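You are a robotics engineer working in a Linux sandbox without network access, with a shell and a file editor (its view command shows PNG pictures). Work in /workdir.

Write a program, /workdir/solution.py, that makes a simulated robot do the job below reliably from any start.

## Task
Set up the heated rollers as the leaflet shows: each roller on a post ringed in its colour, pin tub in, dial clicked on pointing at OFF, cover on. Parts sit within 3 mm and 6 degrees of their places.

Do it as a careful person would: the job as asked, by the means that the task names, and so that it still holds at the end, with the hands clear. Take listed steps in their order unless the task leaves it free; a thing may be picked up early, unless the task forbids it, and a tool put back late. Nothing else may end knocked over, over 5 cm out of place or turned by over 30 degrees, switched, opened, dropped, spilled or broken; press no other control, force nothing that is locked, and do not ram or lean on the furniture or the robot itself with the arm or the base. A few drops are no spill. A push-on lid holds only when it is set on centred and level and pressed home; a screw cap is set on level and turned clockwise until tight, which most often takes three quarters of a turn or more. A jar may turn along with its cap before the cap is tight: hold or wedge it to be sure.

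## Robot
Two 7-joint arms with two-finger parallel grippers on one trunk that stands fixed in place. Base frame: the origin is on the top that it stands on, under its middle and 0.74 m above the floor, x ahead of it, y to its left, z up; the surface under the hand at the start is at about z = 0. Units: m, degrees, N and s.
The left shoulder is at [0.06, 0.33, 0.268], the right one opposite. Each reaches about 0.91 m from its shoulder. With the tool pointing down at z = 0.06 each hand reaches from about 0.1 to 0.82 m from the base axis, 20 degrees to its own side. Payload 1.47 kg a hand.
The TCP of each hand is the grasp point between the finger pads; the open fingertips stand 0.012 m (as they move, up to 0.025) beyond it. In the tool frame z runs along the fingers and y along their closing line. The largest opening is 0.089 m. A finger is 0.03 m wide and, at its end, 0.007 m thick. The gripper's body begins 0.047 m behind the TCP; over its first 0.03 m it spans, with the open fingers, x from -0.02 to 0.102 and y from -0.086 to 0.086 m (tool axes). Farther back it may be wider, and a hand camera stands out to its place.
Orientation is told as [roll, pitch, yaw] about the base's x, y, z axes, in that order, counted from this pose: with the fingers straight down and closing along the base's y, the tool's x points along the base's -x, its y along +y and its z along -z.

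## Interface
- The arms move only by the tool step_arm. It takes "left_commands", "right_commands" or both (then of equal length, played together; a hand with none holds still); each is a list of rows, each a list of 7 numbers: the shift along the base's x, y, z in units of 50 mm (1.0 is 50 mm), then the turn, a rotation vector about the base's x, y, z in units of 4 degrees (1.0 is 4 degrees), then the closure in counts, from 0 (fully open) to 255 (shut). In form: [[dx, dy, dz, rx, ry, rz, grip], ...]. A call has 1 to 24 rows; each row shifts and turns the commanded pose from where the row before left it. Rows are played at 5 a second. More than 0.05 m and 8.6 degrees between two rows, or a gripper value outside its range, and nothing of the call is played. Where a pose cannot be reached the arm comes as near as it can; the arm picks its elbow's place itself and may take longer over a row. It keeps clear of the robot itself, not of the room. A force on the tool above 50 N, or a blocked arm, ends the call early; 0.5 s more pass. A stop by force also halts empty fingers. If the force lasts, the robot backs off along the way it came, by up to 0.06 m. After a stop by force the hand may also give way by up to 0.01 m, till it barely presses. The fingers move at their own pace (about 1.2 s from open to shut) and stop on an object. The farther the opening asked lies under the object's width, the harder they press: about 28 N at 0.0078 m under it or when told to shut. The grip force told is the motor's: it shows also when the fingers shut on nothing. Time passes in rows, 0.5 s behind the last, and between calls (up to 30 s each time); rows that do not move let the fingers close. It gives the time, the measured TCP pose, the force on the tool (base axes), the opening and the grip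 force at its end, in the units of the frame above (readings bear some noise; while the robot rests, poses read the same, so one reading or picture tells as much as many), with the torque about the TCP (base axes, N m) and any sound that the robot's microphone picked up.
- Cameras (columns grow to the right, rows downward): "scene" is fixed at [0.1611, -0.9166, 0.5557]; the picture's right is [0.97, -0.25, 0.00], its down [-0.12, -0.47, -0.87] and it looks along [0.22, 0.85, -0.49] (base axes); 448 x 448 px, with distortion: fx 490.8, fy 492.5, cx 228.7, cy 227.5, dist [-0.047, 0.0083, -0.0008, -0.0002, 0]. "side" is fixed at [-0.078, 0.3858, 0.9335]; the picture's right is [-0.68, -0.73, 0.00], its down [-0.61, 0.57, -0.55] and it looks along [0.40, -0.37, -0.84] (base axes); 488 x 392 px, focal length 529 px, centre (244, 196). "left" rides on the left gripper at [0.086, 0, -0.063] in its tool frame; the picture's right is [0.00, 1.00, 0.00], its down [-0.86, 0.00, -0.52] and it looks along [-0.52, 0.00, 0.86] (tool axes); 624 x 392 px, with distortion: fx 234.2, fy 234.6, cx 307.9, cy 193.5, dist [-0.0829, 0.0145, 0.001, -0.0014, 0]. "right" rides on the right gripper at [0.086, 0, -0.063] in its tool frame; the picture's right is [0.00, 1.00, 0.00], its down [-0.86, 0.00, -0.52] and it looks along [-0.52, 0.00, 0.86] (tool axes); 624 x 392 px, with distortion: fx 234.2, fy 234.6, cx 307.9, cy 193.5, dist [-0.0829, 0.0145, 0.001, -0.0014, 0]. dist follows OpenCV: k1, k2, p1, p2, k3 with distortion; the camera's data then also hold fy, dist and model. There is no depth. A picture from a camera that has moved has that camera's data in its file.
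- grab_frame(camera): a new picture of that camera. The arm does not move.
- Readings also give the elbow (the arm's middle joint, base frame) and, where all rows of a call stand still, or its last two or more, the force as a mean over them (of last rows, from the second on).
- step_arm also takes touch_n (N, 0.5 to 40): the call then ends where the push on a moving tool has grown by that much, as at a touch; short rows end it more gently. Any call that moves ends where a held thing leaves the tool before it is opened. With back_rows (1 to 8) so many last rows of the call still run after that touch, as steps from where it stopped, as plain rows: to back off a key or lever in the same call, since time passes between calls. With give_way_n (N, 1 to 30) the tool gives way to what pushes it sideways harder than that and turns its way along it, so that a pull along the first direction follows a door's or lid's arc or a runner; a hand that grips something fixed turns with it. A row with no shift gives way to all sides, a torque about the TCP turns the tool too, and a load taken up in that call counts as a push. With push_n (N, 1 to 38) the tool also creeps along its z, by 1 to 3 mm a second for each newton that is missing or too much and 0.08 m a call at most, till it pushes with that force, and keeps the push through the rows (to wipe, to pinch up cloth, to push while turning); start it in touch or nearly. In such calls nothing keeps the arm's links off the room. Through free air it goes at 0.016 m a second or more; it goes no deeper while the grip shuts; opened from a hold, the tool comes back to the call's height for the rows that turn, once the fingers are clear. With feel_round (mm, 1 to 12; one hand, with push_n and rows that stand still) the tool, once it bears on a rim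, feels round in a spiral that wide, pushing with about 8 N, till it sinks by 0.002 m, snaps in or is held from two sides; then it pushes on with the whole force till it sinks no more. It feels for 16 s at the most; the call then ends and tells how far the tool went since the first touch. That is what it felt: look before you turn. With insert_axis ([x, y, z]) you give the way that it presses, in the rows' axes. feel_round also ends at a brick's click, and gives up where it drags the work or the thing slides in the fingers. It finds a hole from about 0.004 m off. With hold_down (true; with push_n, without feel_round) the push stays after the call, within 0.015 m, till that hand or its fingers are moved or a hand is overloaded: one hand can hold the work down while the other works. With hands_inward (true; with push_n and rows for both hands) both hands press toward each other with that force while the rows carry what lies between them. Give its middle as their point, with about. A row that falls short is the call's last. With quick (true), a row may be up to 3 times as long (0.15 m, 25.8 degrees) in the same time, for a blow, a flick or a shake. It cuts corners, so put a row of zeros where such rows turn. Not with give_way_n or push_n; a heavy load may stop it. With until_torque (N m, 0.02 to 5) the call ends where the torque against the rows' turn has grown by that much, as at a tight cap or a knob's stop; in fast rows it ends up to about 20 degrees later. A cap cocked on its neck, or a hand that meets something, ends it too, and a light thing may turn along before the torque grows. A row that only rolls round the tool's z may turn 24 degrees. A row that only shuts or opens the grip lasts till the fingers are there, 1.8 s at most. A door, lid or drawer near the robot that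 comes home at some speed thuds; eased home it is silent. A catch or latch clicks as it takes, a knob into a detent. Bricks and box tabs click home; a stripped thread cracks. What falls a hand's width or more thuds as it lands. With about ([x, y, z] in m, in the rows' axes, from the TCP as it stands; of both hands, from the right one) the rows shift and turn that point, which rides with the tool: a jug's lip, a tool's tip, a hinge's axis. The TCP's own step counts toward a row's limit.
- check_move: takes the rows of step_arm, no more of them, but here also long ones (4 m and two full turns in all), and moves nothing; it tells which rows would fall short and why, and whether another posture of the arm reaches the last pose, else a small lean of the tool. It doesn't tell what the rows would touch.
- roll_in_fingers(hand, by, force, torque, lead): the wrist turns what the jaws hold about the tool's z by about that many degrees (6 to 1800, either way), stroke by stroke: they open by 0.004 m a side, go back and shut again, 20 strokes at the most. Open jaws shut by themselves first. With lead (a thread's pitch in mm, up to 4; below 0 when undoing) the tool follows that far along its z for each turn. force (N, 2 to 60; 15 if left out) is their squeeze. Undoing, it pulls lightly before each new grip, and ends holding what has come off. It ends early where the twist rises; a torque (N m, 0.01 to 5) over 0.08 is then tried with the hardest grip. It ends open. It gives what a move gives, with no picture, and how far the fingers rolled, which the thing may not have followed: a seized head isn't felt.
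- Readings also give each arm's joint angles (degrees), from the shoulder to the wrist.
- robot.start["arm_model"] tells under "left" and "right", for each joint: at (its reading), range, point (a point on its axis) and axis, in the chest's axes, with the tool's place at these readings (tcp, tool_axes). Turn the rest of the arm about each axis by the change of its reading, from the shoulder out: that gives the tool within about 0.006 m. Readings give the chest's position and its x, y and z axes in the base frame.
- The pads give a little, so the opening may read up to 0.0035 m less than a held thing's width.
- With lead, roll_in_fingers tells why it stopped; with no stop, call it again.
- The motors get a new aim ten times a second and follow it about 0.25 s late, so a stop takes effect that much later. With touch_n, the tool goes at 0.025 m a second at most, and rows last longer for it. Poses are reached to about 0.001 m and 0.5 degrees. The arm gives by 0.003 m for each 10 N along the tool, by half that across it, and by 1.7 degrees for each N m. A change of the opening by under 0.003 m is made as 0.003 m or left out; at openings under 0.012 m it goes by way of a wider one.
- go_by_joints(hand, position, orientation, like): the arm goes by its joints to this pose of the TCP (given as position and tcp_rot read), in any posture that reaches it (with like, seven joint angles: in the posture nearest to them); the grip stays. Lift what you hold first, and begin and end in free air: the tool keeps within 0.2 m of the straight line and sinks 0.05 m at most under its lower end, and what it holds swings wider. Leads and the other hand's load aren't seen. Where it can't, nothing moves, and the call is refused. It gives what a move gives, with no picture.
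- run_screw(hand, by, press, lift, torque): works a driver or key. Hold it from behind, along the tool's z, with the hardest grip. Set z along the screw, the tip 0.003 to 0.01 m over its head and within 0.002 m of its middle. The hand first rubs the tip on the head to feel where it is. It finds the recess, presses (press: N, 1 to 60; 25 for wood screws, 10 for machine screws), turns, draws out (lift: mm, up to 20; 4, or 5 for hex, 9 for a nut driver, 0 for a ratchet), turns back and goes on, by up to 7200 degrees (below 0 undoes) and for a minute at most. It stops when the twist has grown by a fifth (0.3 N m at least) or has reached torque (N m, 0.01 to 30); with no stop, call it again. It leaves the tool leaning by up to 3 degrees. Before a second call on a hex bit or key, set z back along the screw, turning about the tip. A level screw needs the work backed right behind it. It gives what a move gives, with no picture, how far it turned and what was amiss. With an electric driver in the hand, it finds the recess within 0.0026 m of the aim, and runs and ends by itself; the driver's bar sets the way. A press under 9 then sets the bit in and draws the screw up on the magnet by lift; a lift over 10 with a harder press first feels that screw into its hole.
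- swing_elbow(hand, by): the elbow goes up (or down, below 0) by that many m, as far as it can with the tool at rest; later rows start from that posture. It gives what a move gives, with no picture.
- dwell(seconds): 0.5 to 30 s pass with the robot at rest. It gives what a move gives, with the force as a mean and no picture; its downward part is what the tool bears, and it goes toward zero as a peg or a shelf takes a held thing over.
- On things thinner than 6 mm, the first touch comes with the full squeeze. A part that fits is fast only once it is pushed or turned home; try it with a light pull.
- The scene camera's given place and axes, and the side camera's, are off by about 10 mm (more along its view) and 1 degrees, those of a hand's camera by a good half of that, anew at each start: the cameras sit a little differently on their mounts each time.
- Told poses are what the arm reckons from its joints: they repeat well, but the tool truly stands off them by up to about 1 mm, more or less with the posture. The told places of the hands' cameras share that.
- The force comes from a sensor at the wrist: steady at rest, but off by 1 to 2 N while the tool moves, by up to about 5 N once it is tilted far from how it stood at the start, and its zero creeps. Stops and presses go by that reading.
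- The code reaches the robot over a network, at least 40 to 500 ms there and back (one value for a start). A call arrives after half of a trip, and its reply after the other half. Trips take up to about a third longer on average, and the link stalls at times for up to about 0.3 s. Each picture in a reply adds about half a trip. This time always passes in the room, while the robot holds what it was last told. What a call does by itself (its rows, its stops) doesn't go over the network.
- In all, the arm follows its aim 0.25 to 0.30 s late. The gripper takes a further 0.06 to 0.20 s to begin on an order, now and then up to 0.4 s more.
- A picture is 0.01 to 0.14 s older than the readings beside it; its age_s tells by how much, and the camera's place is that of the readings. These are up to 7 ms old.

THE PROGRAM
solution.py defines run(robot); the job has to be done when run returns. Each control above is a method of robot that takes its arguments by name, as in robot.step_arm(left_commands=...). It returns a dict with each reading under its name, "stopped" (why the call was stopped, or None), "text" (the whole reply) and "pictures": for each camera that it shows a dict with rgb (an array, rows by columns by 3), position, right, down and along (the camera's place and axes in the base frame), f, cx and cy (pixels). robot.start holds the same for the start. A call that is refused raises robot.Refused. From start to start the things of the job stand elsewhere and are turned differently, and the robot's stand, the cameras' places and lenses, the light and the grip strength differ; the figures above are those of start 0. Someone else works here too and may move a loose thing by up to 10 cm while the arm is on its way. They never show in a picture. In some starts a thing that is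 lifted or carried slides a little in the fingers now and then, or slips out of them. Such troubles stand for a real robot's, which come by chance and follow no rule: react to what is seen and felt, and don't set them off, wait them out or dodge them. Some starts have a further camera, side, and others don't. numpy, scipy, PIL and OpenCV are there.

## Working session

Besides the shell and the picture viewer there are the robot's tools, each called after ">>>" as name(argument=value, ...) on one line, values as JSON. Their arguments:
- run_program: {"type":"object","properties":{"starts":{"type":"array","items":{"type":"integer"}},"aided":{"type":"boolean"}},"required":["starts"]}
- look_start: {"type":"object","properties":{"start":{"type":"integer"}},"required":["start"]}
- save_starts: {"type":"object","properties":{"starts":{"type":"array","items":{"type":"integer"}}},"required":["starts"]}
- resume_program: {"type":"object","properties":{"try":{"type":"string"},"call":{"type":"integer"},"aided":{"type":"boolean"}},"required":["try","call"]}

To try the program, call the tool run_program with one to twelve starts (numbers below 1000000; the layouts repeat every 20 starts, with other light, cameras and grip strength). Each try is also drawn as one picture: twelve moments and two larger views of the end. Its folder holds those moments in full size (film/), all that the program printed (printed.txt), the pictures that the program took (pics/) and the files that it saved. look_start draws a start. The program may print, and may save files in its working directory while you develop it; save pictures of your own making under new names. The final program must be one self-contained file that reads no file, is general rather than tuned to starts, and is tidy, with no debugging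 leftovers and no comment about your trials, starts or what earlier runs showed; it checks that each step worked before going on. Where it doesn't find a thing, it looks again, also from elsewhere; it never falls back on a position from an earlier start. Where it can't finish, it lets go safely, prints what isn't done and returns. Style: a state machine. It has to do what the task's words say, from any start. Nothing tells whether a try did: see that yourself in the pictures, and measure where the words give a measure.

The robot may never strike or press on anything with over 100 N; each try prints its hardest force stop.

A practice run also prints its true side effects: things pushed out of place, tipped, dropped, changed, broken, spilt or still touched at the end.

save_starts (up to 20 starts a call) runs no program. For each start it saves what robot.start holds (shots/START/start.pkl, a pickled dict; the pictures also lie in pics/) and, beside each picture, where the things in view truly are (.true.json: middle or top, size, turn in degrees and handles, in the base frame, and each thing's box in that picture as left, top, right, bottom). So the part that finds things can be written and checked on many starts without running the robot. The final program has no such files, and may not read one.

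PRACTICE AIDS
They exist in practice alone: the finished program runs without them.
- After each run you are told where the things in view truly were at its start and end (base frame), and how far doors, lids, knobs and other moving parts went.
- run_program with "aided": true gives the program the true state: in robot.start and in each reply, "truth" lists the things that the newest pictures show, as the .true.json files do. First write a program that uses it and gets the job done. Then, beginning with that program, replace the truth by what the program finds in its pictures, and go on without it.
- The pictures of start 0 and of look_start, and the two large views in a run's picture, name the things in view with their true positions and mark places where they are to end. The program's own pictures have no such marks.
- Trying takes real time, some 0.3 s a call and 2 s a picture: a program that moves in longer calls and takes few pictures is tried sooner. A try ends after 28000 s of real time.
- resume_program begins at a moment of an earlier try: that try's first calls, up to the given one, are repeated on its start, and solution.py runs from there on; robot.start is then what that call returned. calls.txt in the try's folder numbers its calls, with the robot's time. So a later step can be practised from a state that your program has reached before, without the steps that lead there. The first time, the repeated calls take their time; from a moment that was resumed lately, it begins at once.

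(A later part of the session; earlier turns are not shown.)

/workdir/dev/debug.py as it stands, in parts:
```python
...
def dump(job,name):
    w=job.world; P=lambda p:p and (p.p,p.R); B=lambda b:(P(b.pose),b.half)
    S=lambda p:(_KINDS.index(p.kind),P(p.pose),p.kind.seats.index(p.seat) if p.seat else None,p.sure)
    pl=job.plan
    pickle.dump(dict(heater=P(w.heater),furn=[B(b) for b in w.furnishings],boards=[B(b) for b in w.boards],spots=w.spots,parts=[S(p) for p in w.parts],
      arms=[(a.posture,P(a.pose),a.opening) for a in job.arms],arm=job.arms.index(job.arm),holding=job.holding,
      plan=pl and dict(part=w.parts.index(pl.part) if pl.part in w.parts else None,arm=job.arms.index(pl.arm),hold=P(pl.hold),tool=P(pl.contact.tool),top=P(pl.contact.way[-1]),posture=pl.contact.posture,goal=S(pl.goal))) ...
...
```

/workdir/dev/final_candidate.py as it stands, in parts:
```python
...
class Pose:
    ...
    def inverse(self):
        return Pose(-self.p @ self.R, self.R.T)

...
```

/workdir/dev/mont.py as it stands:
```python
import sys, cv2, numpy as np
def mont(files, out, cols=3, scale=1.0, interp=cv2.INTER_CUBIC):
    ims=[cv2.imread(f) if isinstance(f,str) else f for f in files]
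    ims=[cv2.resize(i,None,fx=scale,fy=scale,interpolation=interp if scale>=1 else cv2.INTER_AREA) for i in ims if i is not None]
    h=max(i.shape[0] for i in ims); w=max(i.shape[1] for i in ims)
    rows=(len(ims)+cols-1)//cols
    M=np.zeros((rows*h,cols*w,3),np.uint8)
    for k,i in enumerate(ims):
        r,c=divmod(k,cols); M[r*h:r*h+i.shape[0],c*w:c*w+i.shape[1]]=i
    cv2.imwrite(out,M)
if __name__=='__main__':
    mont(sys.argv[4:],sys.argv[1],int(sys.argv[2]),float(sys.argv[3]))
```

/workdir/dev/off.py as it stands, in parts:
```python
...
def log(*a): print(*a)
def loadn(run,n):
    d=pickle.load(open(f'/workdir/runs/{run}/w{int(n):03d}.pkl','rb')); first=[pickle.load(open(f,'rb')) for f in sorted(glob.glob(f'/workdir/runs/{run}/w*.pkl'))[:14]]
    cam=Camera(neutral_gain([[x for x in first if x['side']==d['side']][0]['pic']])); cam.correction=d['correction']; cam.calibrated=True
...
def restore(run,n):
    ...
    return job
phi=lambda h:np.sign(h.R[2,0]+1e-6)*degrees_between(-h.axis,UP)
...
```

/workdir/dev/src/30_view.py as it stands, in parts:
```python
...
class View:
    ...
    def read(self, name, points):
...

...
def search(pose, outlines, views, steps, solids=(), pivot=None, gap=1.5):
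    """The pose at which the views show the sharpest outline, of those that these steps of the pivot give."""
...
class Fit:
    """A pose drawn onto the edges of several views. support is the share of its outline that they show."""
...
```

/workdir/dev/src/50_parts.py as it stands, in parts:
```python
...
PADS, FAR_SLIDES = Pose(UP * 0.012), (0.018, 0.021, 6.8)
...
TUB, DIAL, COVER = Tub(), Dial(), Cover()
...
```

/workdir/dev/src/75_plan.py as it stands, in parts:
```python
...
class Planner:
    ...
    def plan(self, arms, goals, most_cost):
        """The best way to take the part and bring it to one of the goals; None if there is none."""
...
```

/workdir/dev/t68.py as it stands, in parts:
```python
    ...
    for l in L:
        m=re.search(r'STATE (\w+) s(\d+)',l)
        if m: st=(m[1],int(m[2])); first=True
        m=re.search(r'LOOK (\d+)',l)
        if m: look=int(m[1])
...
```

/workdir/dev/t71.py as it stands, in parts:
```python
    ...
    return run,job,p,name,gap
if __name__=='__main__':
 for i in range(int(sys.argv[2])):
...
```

View /workdir/view/a.png

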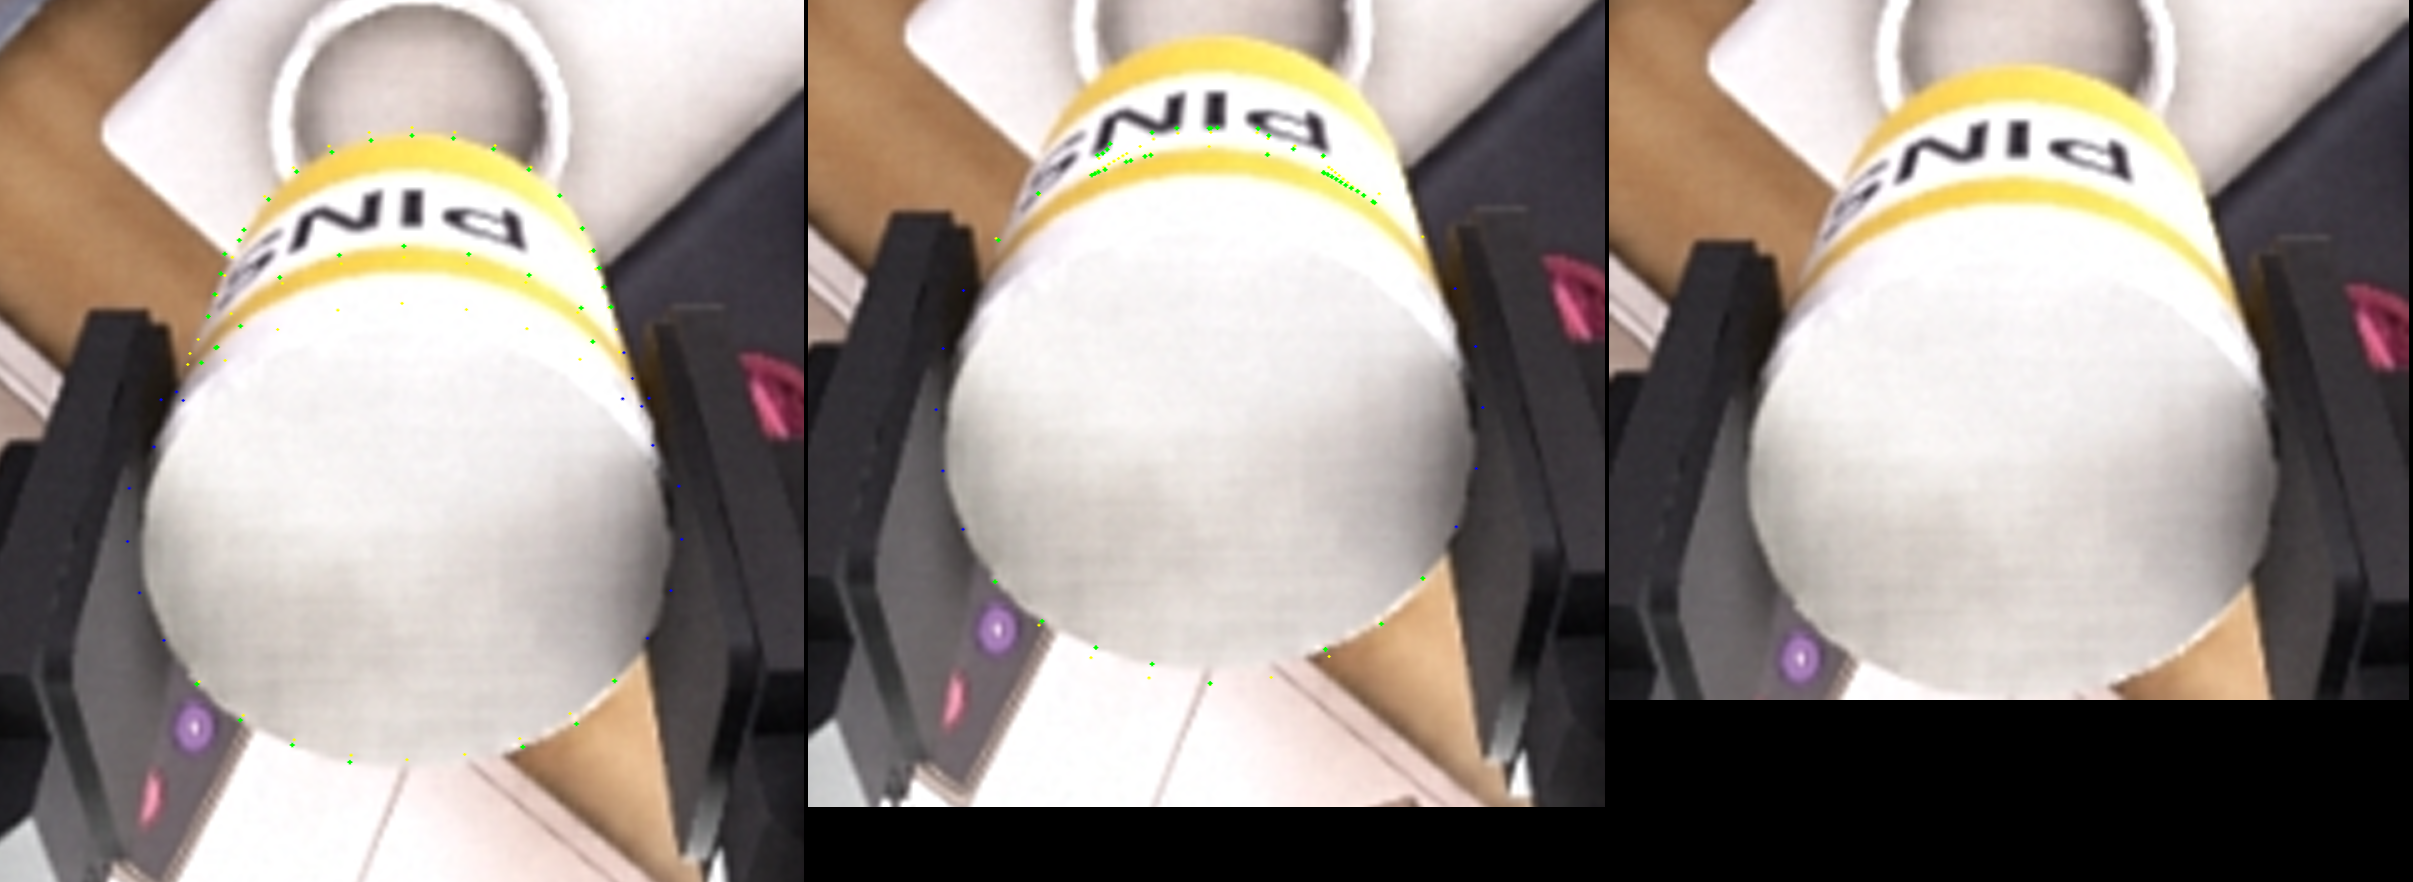

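```bash
cd /workdir/dev; cat > t74.py <<'E'
from off import *
import re
def tub_views():
    out=[]
    for d in sorted(glob.glob('/workdir/runs/0[23]*/log.txt')):
        run=d.split('/')[-2]; L=open(d).read().splitlines(); st=n=None
        for l in L:
            m=re.search(r'STATE (\w+) s(\d+)',l)
            if m: st=m; k=0
            m=re.search(r'LOOK (\d+)',l)
            if m: n=int(m[1])
            if 'TRUEHOLD pin' in l: out.append((run,int(st[2]),n,l.split('TRUEHOLD pin')[1]))
    return out
if __name__=='__main__':
    T=tub_views(); print(len(T)); data=[]
    for run,s,n,l in T:
        try: job=restore(run,s); v=loadn(run,n)
        except Exception as e: print(run,'skip',e); continue
        if not job.plan: continue
        hold=job.plan.hold; k=TUB
        firm=Fit(v.tool@hold.inverse(),k.held_outlines,[v],[8e-4,0.001,4e-4,0.003,0.008,0.003],pivot=hold@PADS)
        print(run,s,n,'phi %.0f w %.4f sup %.2f'%(phi(hold),v.opening,firm.support),re.sub(' +',' ',l))
        data.append((run,s,n,l,v.d,v.camera.gain,(hold.p,hold.R)))
    pickle.dump(data,open('/tmp/tubs.pkl','wb'))
E
python t74.py
```

```text
411
020_start102 7 20 phi 0 w 0.0378 sup 0.32 k before [-0.1 0.1 0.4] after [-0.9 -0.4 0.5] tilt true 0 before 0 after 0 
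020_start102 7 21 phi 0 w 0.0378 sup 0.23 k before [-0.7 0.1 0.9] after [-1.1 -0.3 0.9] tilt true 1 before 0 after 0 
020_start102 14 24 phi 0 w 0.0381 sup 0.20 k before [0.2 0.3 1.3] after [-0.9 0.7 1.3] tilt true 0 before 0 after 0 
020_start102 14 25 phi 0 w 0.0381 sup 0.16 k before [-0.9 0.5 1.3] after [-0.8 0.6 1.1] tilt true 0 before 0 after 0 
020_start105 7 20 phi 0 w 0.0376 sup 0.33 k before [ 0.4 -0.3 0. ] after [ 0.2 -1.3 0.5] tilt true 0 before 0 after 1 
020_start105 7 21 phi 0 w 0.0376 sup 0.30 k before [ 0.3 -1.2 0.7] after [ 0.1 -1.1 0.9] tilt true 1 before 0 after 0 
020_start105 14 24 phi 0 w 0.0376 sup 0.33 k before [-1.2 -0.5 0.5] after [-1.2 -1.2 0.4] tilt true 1 before 0 after 1 
020_start105 14 25 phi 0 w 0.0376 sup 0.26 k before [-1. -1. 0.6] after [-1.2 -1.3 0.7] tilt true 1 before 0 after 0 
020_start105 77 60 phi -105 w 0.0372 sup 0.31 k before [ 0.8 -0.1 -0.3] after [-0.1 -0.1 -0.1] tilt true 89 before 90 after 90 
020_start105 83 62 phi 60 w 0.0380 sup 0.10 k before [-0.6 0.3 0.7] after [-1. 0.3 0.2] tilt true 1 before 0 after 0 
020_start105 83 63 phi 60 w 0.0380 sup 0.15 k before [-0.5 -0. 0. ] after [-0.4 0.2 -0.3] tilt true 0 before 0 after 0 
020_start105 105 77 phi 15 w 0.0472 sup 0.62  before [-0.1 -0.3 0.8] after [-0.4 -0.1 11. ] tilt true 0 before 0 after 16 
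020_start105 105 78 phi 15 w 0.0472 sup 0.75  before [-0.4 -0.1 11.7] after [-0.7 -0.4 0.4] tilt true 15 before 0 after 15 SLIDE
020_start107 7 20 phi 15 w 0.0373 sup 0.11 k before [-1.4 0.4 3.1] after [-0.1 0.6 -0.6] tilt true 1 before 0 after 0 SLIDE
020_start107 7 21 phi 15 w 0.0373 sup 0.09 k before [-0.1 0.2 0.3] after [-0.1 0.3 0.3] tilt true 0 before 0 after 0 
020_start107 14 24 phi 0 w 0.0376 sup 0.13 k before [-0. 0.6 -1.2] after [ 0.2 1.1 -0.7] tilt true 0 before 0 after 0 
020_start107 14 25 phi 0 w 0.0376 sup 0.30 k before [0.3 0.4 0.2] after [0.2 0.2 0.4] tilt true 1 before 0 after 0 
020_start107 21 28 phi 0 w 0.0376 sup 0.36 k before [-0.9 0.2 -0.5] after [-0. 0.7 0.1] tilt true 0 before 0 after 0 
020_start107 21 29 phi 0 w 0.0376 sup 0.09 k before [ 0.5 0.5 -0.3] after [ 0.6 0.6 -0.3] tilt true 1 before 0 after 0 
020_start107 86 65 phi 30 w 0.0472 sup 0.64  before [1.6 0.3 0.1] after [ 0.8 -0.1 -0.3] tilt true 1 before 0 after 0 
020_start107 86 66 phi 30 w 0.0472 sup 0.82  before [ 1.1 0. -0.3] after [ 0.9 0.3 -0.4] tilt true 1 before 0 after 0 
020_start111 7 20 phi 0 w 0.0376 sup 0.17 k before [-1.3 -0.4 -0.7] after [0.1 0.6 0.2] tilt true 0 before 0 after 0 
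020_start111 7 21 phi 0 w 0.0376 sup 0.09 k before [0.6 0.9 0.1] after [0.7 1. 0.3] tilt true 1 before 0 after 0 
020_start111 14 24 phi 15 w 0.0381 sup 0.34 k before [-0.1 0.1 1. ] after [0.2 0.6 0.7] tilt true 0 before 0 after 0 
020_start111 14 25 phi 15 w 0.0381 sup 0.33 k before [0.6 0.8 0.8] after [0.7 0.7 0.7] tilt true 0 before 0 after 0 
020_start111 21 28 phi 0 w 0.0376 sup 0.33 k before [-0.1 -0.1 -0.4] after [ 0.4 1.1 -0.1] tilt true 0 before 0 after 0 
020_start111 21 29 phi 0 w 0.0376 sup 0.27 k before [ 0.6 1.8 -0.1] after [0.6 1.3 0. ] tilt true 0 before 0 after 0 
020_start116 7 20 phi 30 w 0.0375 sup 0.21 k before [-0.2 -0.6 0.8] after [ 0.6 -0.7 0.8] tilt true 0 before 0 after 0 
020_start116 7 21 phi 30 w 0.0375 sup 0.16 k before [ 1.7 -0.8 0.7] after [ 2. -0.3 0.7] tilt true 0 before 0 after 0 
020_start116 14 24 phi 0 w 0.0372 sup 0.42 k before [-0.3 0.6 0.5] after [-0.4 1.1 0.4] tilt true 0 before 0 after 0 
020_start116 14 25 phi 0 w 0.0372 sup 0.30 k before [-0.3 0.9 0.4] after [-0.4 1.3 -0. ] tilt true 0 before 0 after 0 
020_start116 21 28 phi 15 w 0.0381 sup 0.07 k before [-0.7 0.6 -0. ] after [0.6 1.4 0.3] tilt true 0 before 0 after 0 
020_start116 21 29 phi 15 w 0.0381 sup 0.09 k before [1. 0.4 0.1] after [1.1 0.5 0. ] tilt true 1 before 0 after 0 
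020_start116 87 64 phi 30 w 0.0471 sup 0.64  before [1.8 0.3 1.6] after [1.9 0. 1.3] tilt true 0 before 0 after 0 
020_start116 87 65 phi 30 w 0.0471 sup 0.70  before [ 1. -0.3 0.7] after [ 1.1 -0. 0.7] tilt true 0 before 0 after 0 
020_start118 7 20 phi 0 w 0.0380 sup 0.31 k before [0.6 0.3 0.6] after [-0.5 -1.2 0.1] tilt true 0 before 0 after 0 
020_start118 7 21 phi 0 w 0.0380 sup 0.27 k before [-0. -1.7 0.5] after [ 0.6 -1.7 0.5] tilt true 0 before 0 after 0 
020_start118 14 24 phi 0 w 0.0380 sup 0.34 k before [ 0.6 -0.1 -0.5] after [ 0.9 -1.5 0.2] tilt true 0 before 0 after 0 
020_start118 14 25 phi 0 w 0.0380 sup 0.28 k before [ 0.5 -1.7 -0.4] after [ 0.4 -1.5 -0.3] tilt true 0 before 0 after 0 
020_start118 21 28 phi 0 w 0.0380 sup 0.14 k before [ 0.2 -0.1 -0.2] after [ 0.1 -1.7 -0.2] tilt true 0 before 0 after 0 
020_start118 21 29 phi 0 w 0.0380 sup 0.31 k before [ 0. -1.9 -0.3] after [-0. -1.7 -0.4] tilt true 0 before 0 after 0 
020_start118 107 88 phi 15 w 0.0472 sup 0.63  before [ 0.4 -0.2 1.2] after [-0.7 0.6 0.8] tilt true 0 before 0 after 0 
020_start118 107 89 phi 15 w 0.0472 sup 0.73  before [-1.1 0.8 0.4] after [-1.4 0.8 0.3] tilt true 1 before 0 after 1 
022_start202 7 20 phi 0 w 0.0375 sup 0.26 k before [ 1.2 0.5 -0.5] after [ 1.1 -0.3 -0.3] tilt true 0 before 0 after 1 
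022_start202 7 21 phi 0 w 0.0375 sup 0.36 k before [ 1.4 -0.7 -0. ] after [ 1.7 -0.6 0.1] tilt true 0 before 0 after 1 
022_start202 14 24 phi 0 w 0.0381 sup 0.17 k before [ 1.9 -0.7 0.7] after [ 0.9 -0.7 0.5] tilt true 0 before 0 after 1 
022_start202 14 25 phi 0 w 0.0381 sup 0.16 k before [ 0.8 -0.2 0.5] after [ 0.8 -0.4 0.4] tilt true 0 before 0 after 0 
022_start202 105 95 phi -105 w 0.0369 sup 0.23 k before [ 0.9 -0.4 1.3] after [-0.2 0.5 0.7] tilt true 89 before 90 after 90 
022_start202 112 97 phi 75 w 0.0381 sup 0.25 k before [-0.6 0.3 1.1] after [0.6 0.9 1.3] tilt true 1 before 0 after 0 
022_start202 112 98 phi 75 w 0.0381 sup 0.17 k before [0.5 0.5 1.8] after [0.6 0.4 1.9] tilt true 0 before 0 after 1 
022_start202 119 101 phi 15 w 0.0471 sup 0.66  before [ 0.3 -0.4 -1.1] after [ 1.5 -0.4 -0.9] tilt true 0 before 0 after 0 
022_start202 119 102 phi 15 w 0.0471 sup 0.57  before [ 1.5 -0.1 -1.1] after [ 1.9 -0.1 -0.8] tilt true 0 before 0 after 0 
022_start203 7 20 phi 0 w 0.0368 sup 0.20 k before [0.6 0.2 0.1] after [ 0.5 1. -0.1] tilt true 0 before 0 after 1 
022_start203 7 21 phi 0 w 0.0368 sup 0.20 k before [ 0.5 0.1 -0. ] after [ 0.7 0.2 -0.2] tilt true 0 before 0 after 1 
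022_start203 14 24 phi 0 w 0.0375 sup 0.39 k before [-2.3 -0.2 0.7] after [-0.7 1.1 0.9] tilt true 0 before 0 after 0 
022_start203 14 25 phi 0 w 0.0375 sup 0.23 k before [0.2 1.1 0.4] after [0.6 1.1 0.4] tilt true 0 before 0 after 0 
022_start203 73 57 phi 105 w 0.0361 sup 0.06 k before [1.4 0.5 0.8] after [ 0.9 -0.6 0.7] tilt true 90 before 90 after 90 
022_start203 79 59 phi 60 w 0.0375 sup 0.70 k before [-0.4 -0.2 -0.8] after [ 0.3 -0.7 2.3] tilt true 0 before 0 after 2 
022_start203 79 60 phi 60 w 0.0375 sup 0.60 k before [ 0.3 -0. 2.3] after [ 0.6 -0.3 2.6] tilt true 1 before 0 after 1 
022_start203 95 72 phi 15 w 0.0465 sup 0.53  before [0.1 0.5 0.7] after [ 0.9 -0.4 0.7] tilt true 0 before 0 after 0 
022_start203 95 73 phi 15 w 0.0465 sup 0.68  before [ 0.7 -0.2 0.7] after [ 0.7 -0.2 1. ] tilt true 0 before 0 after 0 
022_start206 11 34 phi 0 w 0.0377 sup 0.11 k before [-2. -0.4 -1.9] after [-0.1 -0.2 -0.8] tilt true 0 before 0 after 1 SLIDE
022_start206 11 35 phi 0 w 0.0377 sup 0.09 k before [ 0.4 -0.2 -1.2] after [ 0.4 -0.5 -1. ] tilt true 1 before 0 after 0 
022_start206 18 38 phi 0 w 0.0377 sup 0.22 k before [-1.9 -0.4 -0.1] after [-1. -0.6 0.3] tilt true 0 before 0 after 1 
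022_start206 18 39 phi 0 w 0.0377 sup 0.20 k before [-0.9 -0.4 0.3] after [-0.8 -0.4 0.1] tilt true 0 before 0 after 1 
022_start206 25 42 phi 0 w 0.0372 sup 0.24 k before [ 0.5 -0.3 -1.6] after [ 0.4 -0. -0.7] tilt true 0 before 0 after 1 
022_start206 25 43 phi 0 w 0.0372 sup 0.11 k before [ 0.3 -0.2 -0.2] after [ 0. -0.6 0.1] tilt true 0 before 0 after 0 
022_start206 88 78 phi 15 w 0.0463 sup 0.72  before [ 0.1 -0.3 -0.8] after [ 0.9 -0.4 -0.4] tilt true 0 before 0 after 0 
022_start206 88 79 phi 15 w 0.0463 sup 0.66  before [ 1. -0. -0.9] after [ 0.7 -0.3 -0.5] tilt true 0 before 0 after 0 
022_start208 7 20 phi 0 w 0.0374 sup 0.33 k before [2.1 0.8 1.5] after [0.4 1.2 1. ] tilt true 0 before 0 after 1 SLIDE
022_start208 7 21 phi 0 w 0.0374 sup 0.16 k before [-0.2 0.7 0.4] after [-0.1 0.7 0.4] tilt true 1 before 0 after 0 
022_start208 14 24 phi 0 w 0.0374 sup 0.20 k before [2.4 0.2 8. ] after [ 1.7 -0.5 -0.9] tilt true 0 before 0 after 1 SLIDE
022_start208 14 25 phi 0 w 0.0374 sup 0.18 k before [ 0.8 -0.7 -0.6] after [ 1.2 -0.7 -0.6] tilt true 1 before 0 after 0 
022_start208 21 28 phi 0 w 0.0371 sup 0.13 k before [ 1.2 -0.3 1.4] after [ 1.2 -0.5 1.2] tilt true 0 before 0 after 0 
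022_start208 21 29 phi 0 w 0.0371 sup 0.21 k before [ 0.3 -0.5 1. ] after [ 0.5 -0.3 0.8] tilt true 1 before 0 after 0 
022_start209 7 20 phi 15 w 0.0376 sup 0.24 k before [-0.2 -0.1 0.6] after [0.4 0.6 0.4] tilt true 0 before 0 after 1 
022_start209 7 21 phi 15 w 0.0376 sup 0.09 k before [0.7 0.3 0.4] after [1. 0.1 0.3] tilt true 0 before 0 after 0 
022_start209 14 24 phi 0 w 0.0376 sup 0.16 k before [-2.3 -0.5 0.3] after [-1.7 0. 0.1] tilt true 0 before 0 after 0 
022_start209 14 25 phi 0 w 0.0376 sup 0.16 k before [-0.8 0.3 -0.3] after [-0.3 -0. -0.4] tilt true 0 before 0 after 1 
022_start209 21 28 phi 0 w 0.0372 sup 0.26 k before [ 0.4 -0.6 0.6] after [-0.5 -0. 0.1] tilt true 0 before 0 after 0 
022_start209 21 29 phi 0 w 0.0372 sup 0.22 k before [-0.6 0.7 0.1] after [-0.8 0.6 -0.2] tilt true 1 before 0 after 0 
022_start209 86 69 phi 15 w 0.0472 sup 0.72  before [0.8 0.3 0.6] after [-0.6 0.9 -0.1] tilt true 1 before 0 after 0 
022_start209 86 70 phi 15 w 0.0472 sup 0.78  before [-0.1 0.3 0.2] after [-0.2 0.4 -0.1] tilt true 0 before 0 after 1 
022_start211 7 20 phi 0 w 0.0376 sup 0.28 k before [ 1.2 -0.4 0.6] after [-0.3 -1.2 0.4] tilt true 1 before 0 after 0 
022_start211 7 21 phi 0 w 0.0376 sup 0.26 k before [-0.5 -1. 0.7] after [-0.5 -1.4 0.7] tilt true 0 before 0 after 0 
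022_start211 14 24 phi 15 w 0.0380 sup 0.11 k before [-0.6 -0.2 0.9] after [-1.4 -0.8 0.5] tilt true 0 before 0 after 1 
022_start211 14 25 phi 15 w 0.0380 sup 0.05 k before [-0.7 -0.6 -0.1] after [-0.4 -1. -0.3] tilt true 1 before 0 after 0 
022_start211 21 28 phi 0 w 0.0376 sup 0.33 k before [0.2 0.5 0.4] after [-0.3 -0.6 0.2] tilt true 0 before 0 after 1 
022_start211 21 29 phi 0 w 0.0376 sup 0.22 k before [-0.6 -1.3 0.6] after [-0.8 -1. 0.3] tilt true 1 before 0 after 0 
022_start211 95 72 phi 0 w 0.0472 sup 0.58  before [ 0.4 0.2 -0.6] after [-0.1 1.1 -0.2] tilt true 0 before 0 after 0 
022_start211 95 73 phi 0 w 0.0472 sup 0.59  before [0.2 0.6 0.1] after [-0.3 0.8 0.7] tilt true 0 before 0 after 0 
023_start304 7 20 phi 0 w 0.0380 sup 0.28 k before [-0.5 0.3 -0.2] after [0. 1.2 0.1] tilt true 0 before 0 after 1 
023_start304 7 21 phi 0 w 0.0380 sup 0.30 k before [ 0.2 1.2 -0.2] after [ 0.4 1.2 -0.2] tilt true 1 before 0 after 0 
023_start304 18 26 phi 75 w 0.0380 sup 0.23 k before [ 0.7 -0.5 -0.1] after [1.4 0.4 0.2] tilt true 1 before 0 after 0 
023_start304 18 27 phi 75 w 0.0380 sup 0.30 k before [0.8 0.7 1. ] after [0.7 0.4 0.9] tilt true 1 before 0 after 0 
023_start304 82 62 phi 120 w 0.0364 sup 0.15 k before [ 0.3 -0.4 0.7] after [0.1 0.1 0.8] tilt true 90 before 90 after 90 
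023_start304 88 64 phi 90 w 0.0376 sup 0.33 k before [ 0.2 -0.2 1.4] after [-0.4 0.3 1. ] tilt true 1 before 0 after 0 
023_start304 88 65 phi 90 w 0.0376 sup 0.12 k before [-0.6 0.5 1.1] after [-0.4 0.4 0.4] tilt true 1 before 0 after 0 
023_start304 95 68 phi 15 w 0.0472 sup 0.67  before [-0.2 0.7 -0.4] after [-0.4 2.4 -0.4] tilt true 0 before 0 after 0 
023_start304 95 69 phi 15 w 0.0472 sup 0.69  before [ 0. 2. -0.2] after [-0.5 1.6 -0.1] tilt true 1 before 0 after 0 
023_start308 7 20 phi 0 w 0.0376 sup 0.14 k before [-0.7 0.9 0.9] after [-0.7 1.8 0.9] tilt true 0 before 0 after 0 
023_start308 7 21 phi 0 w 0.0376 sup 0.35 k before [-0.9 1.2 0.3] after [-0.7 1.4 0.4] tilt true 0 before 0 after 1 
023_start308 15 29 phi 0 w 0.0376 sup 0.33 k before [-0.4 -0.6 -0.5] after [ 0.2 0.6 -0.3] tilt true 1 before 0 after 1 
023_start308 15 30 phi 0 w 0.0376 sup 0.27 k before [0.3 0.7 0. ] after [ 0.4 0.9 -0.3] tilt true 1 before 0 after 0 
023_start308 22 33 phi 0 w 0.0376 sup 0.20 k before [ 1.7 -0.1 0.9] after [ 0.8 -0.4 0.5] tilt true 0 before 0 after 1 
023_start308 22 34 phi 0 w 0.0376 sup 0.30 k before [1.3 0.5 0. ] after [ 1.4 -0.3 0.2] tilt true 1 before 0 after 0 
023_start308 109 106 phi 15 w 0.0468 sup 0.70  before [ 0.1 -0.4 -0.9] after [ 0.7 -0.5 -0.2] tilt true 0 before 0 after 1 
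023_start308 109 107 phi 15 w 0.0468 sup 0.74  before [ 1.1 -1. -0.2] after [ 0.8 -0.8 0.2] tilt true 1 before 0 after 0 
023_start310 7 20 phi 30 w 0.0374 sup 0.21 k before [-0.7 -0. -0.7] after [-0.6 0.3 -1.1] tilt true 0 before 0 after 0 
023_start310 7 21 phi 30 w 0.0374 sup 0.30 k before [-1. -0.1 -1.5] after [-0.6 -0. -1.8] tilt true 0 before 0 after 0 
023_start310 14 24 phi 0 w 0.0371 sup 0.25 k before [-1.8 -0.4 2.3] after [-1.8 0.4 1.8] tilt true 0 before 0 after 0 SLIDE
023_start310 14 25 phi 0 w 0.0371 sup 0.11 k before [-1.9 0.4 0.8] after [-1.8 -0. 0.4] tilt true 1 before 0 after 0 
023_start310 23 29 phi 60 w 0.0381 sup 0.41 k before [-0.6 1.4 -0.5] after [0.3 2.2 0.4] tilt true 1 before 0 after 1 
023_start310 23 30 phi 60 w 0.0381 sup 0.47 k before [0.4 1.9 0.3] after [0.4 1.8 1.1] tilt true 2 before 0 after 1 
023_start310 95 68 phi 30 w 0.0469 sup 0.58  before [-0.9 -0.2 -0.7] after [-1.9 -0. -0.4] tilt true 0 before 0 after 0 
023_start310 95 69 phi 30 w 0.0469 sup 0.67  before [-1.7 -0.3 -0.2] after [-1.7 0.2 0.2] tilt true 0 before 0 after 0 
023_start312 7 20 phi 15 w 0.0379 sup 0.39 k before [-0.4 -0.5 0. ] after [-0.8 -0.4 -0.1] tilt true 1 before 0 after 1 
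023_start312 7 21 phi 15 w 0.0379 sup 0.27 k before [-1.6 -0.2 0.4] after [-1.4 -0.1 0.3] tilt true 0 before 0 after 0 
023_start312 14 24 phi 0 w 0.0377 sup 0.25 k before [-0.7 -0. 0.1] after [-1.5 0.2 -0. ] tilt true 0 before 0 after 1 
023_start312 14 25 phi 0 w 0.0377 sup 0.25 k before [-1.1 -0.1 0.5] after [-1.1 -0.2 0.3] tilt true 1 before 0 after 0 
023_start312 21 28 phi 0 w 0.0377 sup 0.20 k before [-1.4 -0.4 0. ] after [-0.9 -0.1 -0. ] tilt true 0 before 0 after 1 
023_start312 21 29 phi 0 w 0.0377 sup 0.23 k before [-0.9 0.1 -0.3] after [-0.9 0. -0.5] tilt true 1 before 0 after 0 
023_start312 87 65 phi 15 w 0.0468 sup 0.68  before [-1. 0.6 0.4] after [-1.3 1.3 0.2] tilt true 0 before 0 after 0 
023_start312 87 66 phi 15 w 0.0468 sup 0.72  before [-1.9 1. 0.5] after [-1.9 0.6 0.4] tilt true 1 before 0 after 0 
023_start314 7 20 phi 30 w 0.0376 sup 0.41 k before [0.7 0.7 0.1] after [ 0.8 1.1 -0.2] tilt true 0 before 0 after 0 
023_start314 7 21 phi 30 w 0.0376 sup 0.20 k before [ 0. 1.2 -0. ] after [ 0.6 1.3 -0.3] tilt true 1 before 0 after 0 
< truncated lines 128-288 >
...0.5] after [-1.5 -0.3 0.5] tilt true 1 before 0 after 0 
026_start412 14 24 phi 0 w 0.0380 sup 0.21 k before [ 0.7 -0.8 0.2] after [-0.2 -0.8 0.4] tilt true 0 before 0 after 1 
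026_start412 14 25 phi 0 w 0.0380 sup 0.24 k before [-0.5 -0.7 -0. ] after [-1. -1. 0.1] tilt true 1 before 0 after 0 
026_start412 21 28 phi 0 w 0.0372 sup 0.15 k before [ 0.1 -0.6 0.7] after [-1. -0.6 0.7] tilt true 0 before 0 after 1 
026_start412 21 29 phi 0 w 0.0372 sup 0.24 k before [-1.2 -0.3 0.5] after [-1.1 -0.1 0.6] tilt true 1 before 0 after 0 
026_start412 87 65 phi 15 w 0.0464 sup 0.57  before [-1.2 -0.3 5.7] after [-2.8 -0.5 5.5] tilt true 1 before 0 after 0 SLIDE
026_start412 87 66 phi 15 w 0.0464 sup 0.56  before [-3.1 -0.4 5.9] after [-3.2 -0.8 2.7] tilt true 0 before 0 after 3 SLIDE
026_start415 7 20 phi 15 w 0.0382 sup 0.28 k before [2.1 0.6 0.7] after [ 1.4 -1.3 0.4] tilt true 1 before 0 after 1 
026_start415 7 21 phi 15 w 0.0382 sup 0.35 k before [ 2.1 -1. 0. ] after [ 1.8 -0.6 -0.4] tilt true 1 before 0 after 0 
026_start415 14 24 phi 0 w 0.0382 sup 0.33 k before [1.9 0.3 0.4] after [ 1.1 -1.2 0. ] tilt true 0 before 0 after 0 
026_start415 14 25 phi 0 w 0.0382 sup 0.32 k before [ 1.3 -0.9 0.3] after [ 1.2 -1.3 0. ] tilt true 0 before 0 after 0 
026_start415 21 28 phi 0 w 0.0382 sup 0.33 k before [ 2.7 -0.1 -0.4] after [ 1.5 -1.3 -0.6] tilt true 0 before 0 after 1 
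026_start415 21 29 phi 0 w 0.0382 sup 0.30 k before [ 0.9 -1.2 0. ] after [ 0.8 -1.5 -0. ] tilt true 1 before 0 after 0 
026_start415 93 67 phi 30 w 0.0468 sup 0.47  before [-0.5 -0.3 0.6] after [-0.7 -1.4 1. ] tilt true 0 before 0 after 1 
026_start415 93 68 phi 30 w 0.0468 sup 0.78  before [-0.4 -1.5 0.1] after [-0.2 -1.5 0.5] tilt true 1 before 0 after 0 
027_start503 7 20 phi 0 w 0.0381 sup 0.09 k before [-0.6 0.3 -0.4] after [-0.6 0.6 -0.4] tilt true 0 before 0 after 0 
027_start503 7 21 phi 0 w 0.0381 sup 0.23 k before [-0.3 0.3 0. ] after [-0.4 0.1 -0.3] tilt true 1 before 0 after 0 
027_start503 14 24 phi 0 w 0.0376 sup 0.20 k before [0.4 0.5 0.1] after [ 0.1 -0.6 0.3] tilt true 0 before 0 after 1 
027_start503 14 25 phi 0 w 0.0376 sup 0.31 k before [ 0.3 -1. 0.5] after [-0.1 -0.8 0.5] tilt true 0 before 0 after 0 
027_start503 73 57 phi 105 w 0.0361 sup 0.00 k before [0.8 0.3 1.3] after [0.3 0.4 1. ] tilt true 90 before 90 after 90 
027_start503 85 74 phi 60 w 0.0381 sup 0.38 k before [ 0.6 -0.7 0.1] after [ 0.8 -0.2 0.5] tilt true 2 before 0 after 0 
027_start503 85 75 phi 60 w 0.0381 sup 0.54 k before [1.1 0.3 1. ] after [0.8 0.5 1.5] tilt true 2 before 0 after 0 
027_start503 133 192 phi 0 w 0.0473 sup 0.65  before [-0.9 -0.3 0.1] after [-1. -0.1 0.3] tilt true 1 before 0 after 0 
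027_start503 133 193 phi 0 w 0.0473 sup 0.73  before [-0.4 -0.2 0.8] after [-1.1 0.1 0.9] tilt true 1 before 0 after 0 
027_start504 7 20 phi 0 w 0.0381 sup 0.13 k before [-0. 0.1 0. ] after [0.3 0.9 0.3] tilt true 0 before 0 after 1 
027_start504 7 21 phi 0 w 0.0381 sup 0.25 k before [0.9 1.3 0.4] after [0.5 1.5 0.1] tilt true 1 before 0 after 1 
027_start504 16 25 phi 75 w 0.0381 sup 0.13 k before [-0.6 0. 0. ] after [ 0.9 -1.2 0.6] tilt true 1 before 0 after 0 
027_start504 16 26 phi 75 w 0.0381 sup 0.09 k before [ 0.5 -1.5 1.6] after [ 0.7 -1. 1.5] tilt true 1 before 0 after 0 
027_start504 82 62 phi 120 w 0.0359 sup 0.00 k before [1.3 0.1 1.2] after [ 0.7 -0.6 0.9] tilt true 90 before 90 after 90 
027_start504 88 64 phi 90 w 0.0375 sup 0.20 k before [ 1. -0.1 0.8] after [ 1.5 -0.1 0.9] tilt true 3 before 0 after 1 SLIDE
027_start504 88 65 phi 90 w 0.0375 sup 0.12 k before [ 0.8 -0.5 0.9] after [ 0.8 -0.4 1. ] tilt true 2 before 0 after 1 
027_start504 101 82 phi 15 w 0.0467 sup 0.62  before [-0.4 -0.1 0.9] after [ 0. -0.5 0.8] tilt true 0 before 0 after 0 
027_start504 101 83 phi 15 w 0.0467 sup 0.64  before [ 0.3 -0.5 0.7] after [ 0.4 -0.9 0.8] tilt true 0 before 0 after 0 
027_start507 7 20 phi 15 w 0.0376 sup 0.15 k before [ 0.6 -0.3 0.2] after [-0.8 -0.9 -0.2] tilt true 0 before 0 after 1 
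027_start507 7 21 phi 15 w 0.0376 sup 0.21 k before [-0.2 -0.3 -0.1] after [ 0. -1. -0.1] tilt true 1 before 0 after 0 
027_start507 14 24 phi 0 w 0.0376 sup 0.34 k before [1.2 0. 0.7] after [-0.1 -0.9 0.4] tilt true 0 before 0 after 1 
027_start507 14 25 phi 0 w 0.0376 sup 0.13 k before [-0.1 -0.6 0. ] after [-0.1 -0.3 0. ] tilt true 0 before 0 after 0 
027_start507 21 28 phi 0 w 0.0372 sup 0.28 k before [ 0.6 0.3 -0.2] after [-0.1 -0.9 -0.3] tilt true 1 before 0 after 1 
027_start507 21 29 phi 0 w 0.0372 sup 0.29 k before [-0.6 -1. 0.3] after [-0.7 -1.1 0.4] tilt true 0 before 0 after 0 
027_start507 103 70 phi 30 w 0.0473 sup 0.67  before [-0.7 -0.8 -0.8] after [-1.2 0.3 -0.6] tilt true 0 before 0 after 0 
027_start507 103 71 phi 30 w 0.0473 sup 0.75  before [-1.1 -0. -0.5] after [-1.5 -0.4 -0.4] tilt true 1 before 0 after 0 
027_start508 7 20 phi 0 w 0.0372 sup 0.15 k before [-0. 0.2 0.4] after [-0.6 -0.6 0.6] tilt true 0 before 0 after 1 
027_start508 7 21 phi 0 w 0.0372 sup 0.29 k before [-0.1 -0.8 0.8] after [-0.2 -0.8 0.9] tilt true 0 before 0 after 0 
027_start508 14 24 phi 0 w 0.0372 sup 0.28 k before [ 0.6 -0.1 0.4] after [-0.6 -0.8 0.4] tilt true 0 before 0 after 1 
027_start508 14 25 phi 0 w 0.0372 sup 0.23 k before [-1.1 -0.5 0.2] after [-1.2 -0.3 0.4] tilt true 1 before 0 after 1 
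027_start508 21 28 phi 0 w 0.0381 sup 0.15 k before [ 0.5 -0.3 0.5] after [-0.9 -0.8 0.6] tilt true 0 before 0 after 1 
027_start508 21 29 phi 0 w 0.0381 sup 0.19 k before [-0.5 -0.2 0.5] after [-0.5 -0.3 0.5] tilt true 1 before 0 after 0 
027_start508 96 68 phi 15 w 0.0464 sup 0.58  before [0.3 0.5 0.2] after [-0.5 -0.8 -0.1] tilt true 0 before 0 after 0 
027_start508 96 69 phi 15 w 0.0464 sup 0.71  before [-0.7 -0.8 -0.4] after [-0.7 -0.5 -0.2] tilt true 1 before 0 after 1 
027_start510 7 20 phi 30 w 0.0371 sup 0.34 k before [-1.8 0.1 0.9] after [-2.3 -0.6 0.1] tilt true 2 before 0 after 1 
027_start510 7 21 phi 30 w 0.0371 sup 0.15 k before [-1.5 -1.3 -0.1] after [-1.3 -1.2 -0.5] tilt true 1 before 0 after 0 
027_start510 14 24 phi 0 w 0.0371 sup 0.17 k before [-0.4 0.3 -0.1] after [-1.2 -0.7 -0.4] tilt true 0 before 0 after 0 
027_start510 14 25 phi 0 w 0.0371 sup 0.21 k before [-0.8 -1.3 0.3] after [-0.8 -0.8 0.2] tilt true 0 before 0 after 0 
027_start510 23 30 phi 60 w 0.0380 sup 0.41 k before [ 0. 0.9 -0.1] after [0.3 1.9 0.8] tilt true 1 before 0 after 1 
027_start510 23 31 phi 60 w 0.0380 sup 0.47 k before [-0. 1.6 1.5] after [-0.2 1.5 2.1] tilt true 1 before 0 after 1 
027_start510 103 84 phi 30 w 0.0464 sup 0.49  before [-1.3 -0. 2.4] after [-2.3 -0.3 1.8] tilt true 0 before 0 after 1 SLIDE
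027_start510 103 85 phi 30 w 0.0464 sup 0.59  before [-2.2 0.2 1. ] after [-2.5 0.3 0.5] tilt true 0 before 0 after 0 
027_start512 7 20 phi 15 w 0.0375 sup 0.11 k before [-0.5 0.1 -0.1] after [0.1 0.6 0.1] tilt true 0 before 0 after 1 
027_start512 7 21 phi 15 w 0.0375 sup 0.11 k before [-0.7 0.3 0.3] after [-0.8 0.1 0.2] tilt true 1 before 0 after 0 
027_start512 19 38 phi 0 w 0.0375 sup 0.29 k before [0.3 0.8 0.1] after [ 0. -0.9 0.1] tilt true 0 before 0 after 1 
027_start512 19 39 phi 0 w 0.0375 sup 0.27 k before [ 0.2 -0.9 -0.1] after [ 0.3 -0.8 -0.2] tilt true 0 before 0 after 1 
027_start512 26 42 phi 0 w 0.0375 sup 0.36 k before [0.4 0.9 0.3] after [ 0. -0.7 0.3] tilt true 0 before 0 after 1 
027_start512 26 43 phi 0 w 0.0375 sup 0.27 k before [ 0.1 -0.4 0.1] after [ 0.1 -0.5 -0. ] tilt true 1 before 0 after 0 
027_start512 92 79 phi 15 w 0.0471 sup 0.73  before [-0.7 -0.3 -0. ] after [-0.2 0.4 0.1] tilt true 0 before 0 after 0 
027_start512 92 80 phi 15 w 0.0471 sup 0.71  before [-0.4 0.3 -0.1] after [-0.8 0.5 -0.2] tilt true 1 before 1 after 0 
027_start513 7 20 phi 30 w 0.0375 sup 0.35 k before [-0.2 0.1 0.2] after [-0.7 0. 0.1] tilt true 0 before 0 after 0 
027_start513 7 21 phi 30 w 0.0375 sup 0.18 k before [-0.5 0. 0.7] after [-0.7 0.2 0.5] tilt true 0 before 0 after 0 
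027_start513 14 24 phi 0 w 0.0381 sup 0.20 k before [0. 0.3 0.5] after [-0.8 -0.4 0.5] tilt true 0 before 0 after 0 
027_start513 14 25 phi 0 w 0.0381 sup 0.18 k before [-0.8 -0.8 0.3] after [-0.6 -0.7 0.2] tilt true 0 before 0 after 0 
027_start513 21 28 phi 0 w 0.0375 sup 0.13 k before [ 0.9 0. -0.1] after [-0.2 -0.3 0.1] tilt true 0 before 0 after 1 
027_start513 21 29 phi 0 w 0.0375 sup 0.32 k before [-0.5 -0.6 -0.1] after [-0.6 -1.1 -0.1] tilt true 1 before 0 after 0 
027_start513 95 68 phi 15 w 0.0471 sup 0.65  before [0.2 0.1 0.5] after [-0.3 0.4 0.7] tilt true 0 before 0 after 0 
027_start513 95 69 phi 15 w 0.0471 sup 0.67  before [0.3 0.7 0.4] after [-0.4 0.8 0.2] tilt true 0 before 0 after 0 
027_start514 7 20 phi 30 w 0.0381 sup 0.43 k before [ 0.5 0.5 -0.3] after [-0.1 -0.9 -0.2] tilt true 0 before 0 after 1 
027_start514 7 21 phi 30 w 0.0381 sup 0.40 k before [-0.3 -1. 0.4] after [-0.9 -1. 0.4] tilt true 1 before 0 after 0 
027_start514 14 24 phi 0 w 0.0372 sup 0.22 k before [0.3 1. 0. ] after [-0.3 -0.4 0.2] tilt true 0 before 0 after 1 
027_start514 14 25 phi 0 w 0.0372 sup 0.27 k before [-0.2 -0.3 -0.1] after [-0.6 -0.5 -0.1] tilt true 1 before 0 after 0 
027_start514 21 28 phi 0 w 0.0376 sup 0.29 k before [0.1 0.5 0. ] after [-0.2 0.5 0.1] tilt true 0 before 0 after 1 
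027_start514 21 29 phi 0 w 0.0376 sup 0.27 k before [-0.4 -0.2 0. ] after [-0.3 -0.2 0.1] tilt true 1 before 0 after 0 
027_start514 87 65 phi 30 w 0.0467 sup 0.69  before [0. 0.2 0.4] after [-0.6 -0.7 0.8] tilt true 0 before 0 after 0 
027_start514 87 66 phi 30 w 0.0467 sup 0.72  before [-0.7 -0.6 0.1] after [-0.8 -0.4 0.3] tilt true 0 before 0 after 0 
027_start515 7 20 phi 15 w 0.0376 sup 0.24 k before [ 1. 0.1 -0.3] after [ 0.9 -0.2 -0.5] tilt true 0 before 0 after 1 
027_start515 7 21 phi 15 w 0.0376 sup 0.21 k before [ 0.3 -1.4 0.1] after [ 0.4 -1.3 -0.1] tilt true 1 before 0 after 0 
027_start515 14 24 phi 0 w 0.0379 sup 0.13 k before [-0.1 -0.4 -0.2] after [ 0.1 -0.9 -0.2] tilt true 0 before 0 after 1 
027_start515 14 25 phi 0 w 0.0379 sup 0.20 k before [ 0.4 -1. -0.2] after [ 0.1 -1. -0.5] tilt true 1 before 0 after 0 
027_start515 21 28 phi 0 w 0.0376 sup 0.15 k before [ 0.8 -0.3 -0.4] after [ 0.3 -0.8 -0.5] tilt true 0 before 0 after 1 
027_start515 21 29 phi 0 w 0.0376 sup 0.34 k before [-0.4 -0.8 -0.5] after [-0.3 -0.8 -0.6] tilt true 1 before 0 after 0 
027_start515 93 67 phi 30 w 0.0473 sup 0.35  before [0.9 0.4 1.2] after [0.9 0.2 1.2] tilt true 0 before 0 after 0 
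027_start515 93 68 phi 30 w 0.0473 sup 0.53  before [ 1. -0.1 0.4] after [ 0.7 -0.3 0.5] tilt true 0 before 0 after 0 
027_start518 7 20 phi 0 w 0.0378 sup 0.28 k before [1.1 0. 0.5] after [-0.2 -1.3 0.8] tilt true 0 before 0 after 1 
027_start518 7 21 phi 0 w 0.0378 sup 0.28 k before [-0.7 -2.2 -0. ] after [-0.9 -2.3 -0. ] tilt true 1 before 0 after 0 
027_start518 14 24 phi 0 w 0.0378 sup 0.31 k before [ 1.4 -0.6 -1.3] after [-0.1 -1.8 -0.6] tilt true 0 before 0 after 1 
027_start518 14 25 phi 0 w 0.0378 sup 0.31 k before [ 0.2 -1.7 0.2] after [-0.4 -1.9 0.5] tilt true 1 before 0 after 1 
027_start518 25 42 phi 15 w 0.0378 sup 0.31 k before [-0.4 0.4 -0.3] after [-1.2 -0. -0.4] tilt true 0 before 0 after 1 
027_start518 25 43 phi 15 w 0.0378 sup 0.33 k before [-1.9 -0.3 -0.7] after [-1.7 -0.2 -0.7] tilt true 1 before 0 after 1 
027_start518 102 88 phi 15 w 0.0474 sup 0.72  before [-0.9 0. 0.6] after [-1.9 -0.1 0.3] tilt true 1 before 0 after 0 
027_start518 102 89 phi 15 w 0.0474 sup 0.65  before [-1.9 0.3 -0.2] after [-1.3 0.5 -0.1] tilt true 0 before 0 after 0 
027_start519 7 20 phi 0 w 0.0372 sup 0.30 k before [1.1 0. 0.4] after [ 0.2 -1.7 0.4] tilt true 0 before 0 after 0 
027_start519 7 21 phi 0 w 0.0372 sup 0.14 k before [ 0.7 -2.1 -0.3] after [ 0.6 -2. -0.4] tilt true 0 before 0 after 0 
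027_start519 14 24 phi 0 w 0.0380 sup 0.29 k before [ 1. -0.8 -0.3] after [-0.2 -2.6 -0.2] tilt true 0 before 0 after 0 
027_start519 14 25 phi 0 w 0.0380 sup 0.30 k before [-0. -2.4 0.4] after [-0.3 -2.5 0.2] tilt true 1 before 0 after 0 
027_start519 21 28 phi 0 w 0.0380 sup 0.36 k before [ 0.6 -0.3 0.2] after [-0.4 -2.1 -0. ] tilt true 0 before 0 after 1 
027_start519 21 29 phi 0 w 0.0380 sup 0.27 k before [-0.2 -1.3 -0.1] after [-0.1 -1.3 -0.2] tilt true 0 before 0 after 0 
027_start519 86 65 phi 0 w 0.0467 sup 0.67  before [-1.7 -0.3 0.5] after [-1.7 -1.3 0.7] tilt true 1 before 0 after 0 
027_start519 86 66 phi 0 w 0.0467 sup 0.67  before [-1.8 -1.1 0.4] after [-1.9 -1.3 0.4] tilt true 1 before 0 after 0 
027_start525 7 20 phi 0 w 0.0377 sup 0.18 k before [-0.8 -0.3 0.8] after [ 0.3 -0.2 0.8] tilt true 0 before 0 after 0 
027_start525 7 21 phi 0 w 0.0377 sup 0.07 k before [ 0.5 -0.5 0.7] after [ 0.9 -0.6 0.4] tilt true 1 before 0 after 1 
027_start525 14 24 phi 0 w 0.0377 sup 0.40 k before [ 0.4 0.2 -0.3] after [ 0.5 -0.5 -0.3] tilt true 1 before 0 after 1 
027_start525 14 25 phi 0 w 0.0377 sup 0.27 k before [ 0.4 -1. 0.3] after [ 0.8 -1. 0.1] tilt true 1 before 0 after 0 
027_start525 77 59 phi -105 w 0.0371 sup 0.32 k before [-1.5 0.4 0.9] after [-1.6 -0.5 0.6] tilt true 89 before 90 after 90 
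027_start525 83 61 phi 60 w 0.0380 sup 0.33 k before [ 0.9 -0.1 -0.6] after [ 1.1 -1.1 -0.2] tilt true 1 before 0 after 0 
027_start525 83 62 phi 60 w 0.0380 sup 0.17 k before [ 1.2 -1. 0.2] after [ 0.9 -0.6 0.4] tilt true 1 before 0 after 0 
027_start525 104 71 phi 15 w 0.0473 sup 0.75  before [-0.6 -0. -0.4] after [-0.1 -1.2 -0.4] tilt true 0 before 0 after 0 
027_start525 104 72 phi 15 w 0.0473 sup 0.62  before [ 0.4 -0.9 -0.1] after [-0.2 -0.8 -0.1] tilt true 0 before 0 after 0 
032_start2028 7 20 phi 0 w 0.0372 sup 0.26 k before [0.4 0.3 0.4] after [0.4 1.1 0.5] tilt true 1 before 0 after 1 
032_start2028 7 21 phi 0 w 0.0372 sup 0.26 k before [0.4 0.9 0.2] after [0.4 0.9 0.2] tilt true 0 before 0 after 0 
032_start2028 14 24 phi 0 w 0.0375 sup 0.35 k before [1.7 0.3 0.8] after [0.8 1.3 0.7] tilt true 0 before 0 after 1 
032_start2028 14 25 phi 0 w 0.0375 sup 0.33 k before [ 0.6 0.6 -0.4] after [ 1. 0.7 -0.3] tilt true 0 before 0 after 1 
032_start2028 21 28 phi 0 w 0.0375 sup 0.33 k before [ 0.3 0.3 -0.5] after [-0.4 0.8 -0.3] tilt true 0 before 0 after 1 
032_start2028 21 29 phi 0 w 0.0375 sup 0.19 k before [-0.3 -0.1 -0.4] after [-0.2 0. -0.2] tilt true 0 before 0 after 1 
032_start2028 104 83 phi 15 w 0.0465 sup 0.46  before [ 0.5 -0.3 -0.3] after [ 6.5 -1.3 1. ] tilt true 0 before 0 after 20 
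032_start2028 106 84 phi 35 w 0.0465 sup 0.57  before [ 6.1 -1.2 0.7] after [ 6.3 -0.4 0.5] tilt true 20 before 0 after 0 SLIDE
032_start2028 106 85 phi 35 w 0.0465 sup 0.55  before [6.7 0.3 1.5] after [ 6.7 -0.3 1.4] tilt true 20 before 0 after 0 SLIDE
032_start2028 116 106 phi 0 w 0.0465 sup 0.64  before [-0.1 -0.4 -0.6] after [-0.4 0.6 -0.4] tilt true 2 before 0 after 1 
032_start2028 116 107 phi 0 w 0.0465 sup 0.82  before [-0.7 1.2 -0.6] after [-1.2 1.2 -0.3] tilt true 1 before 0 after 0 
```

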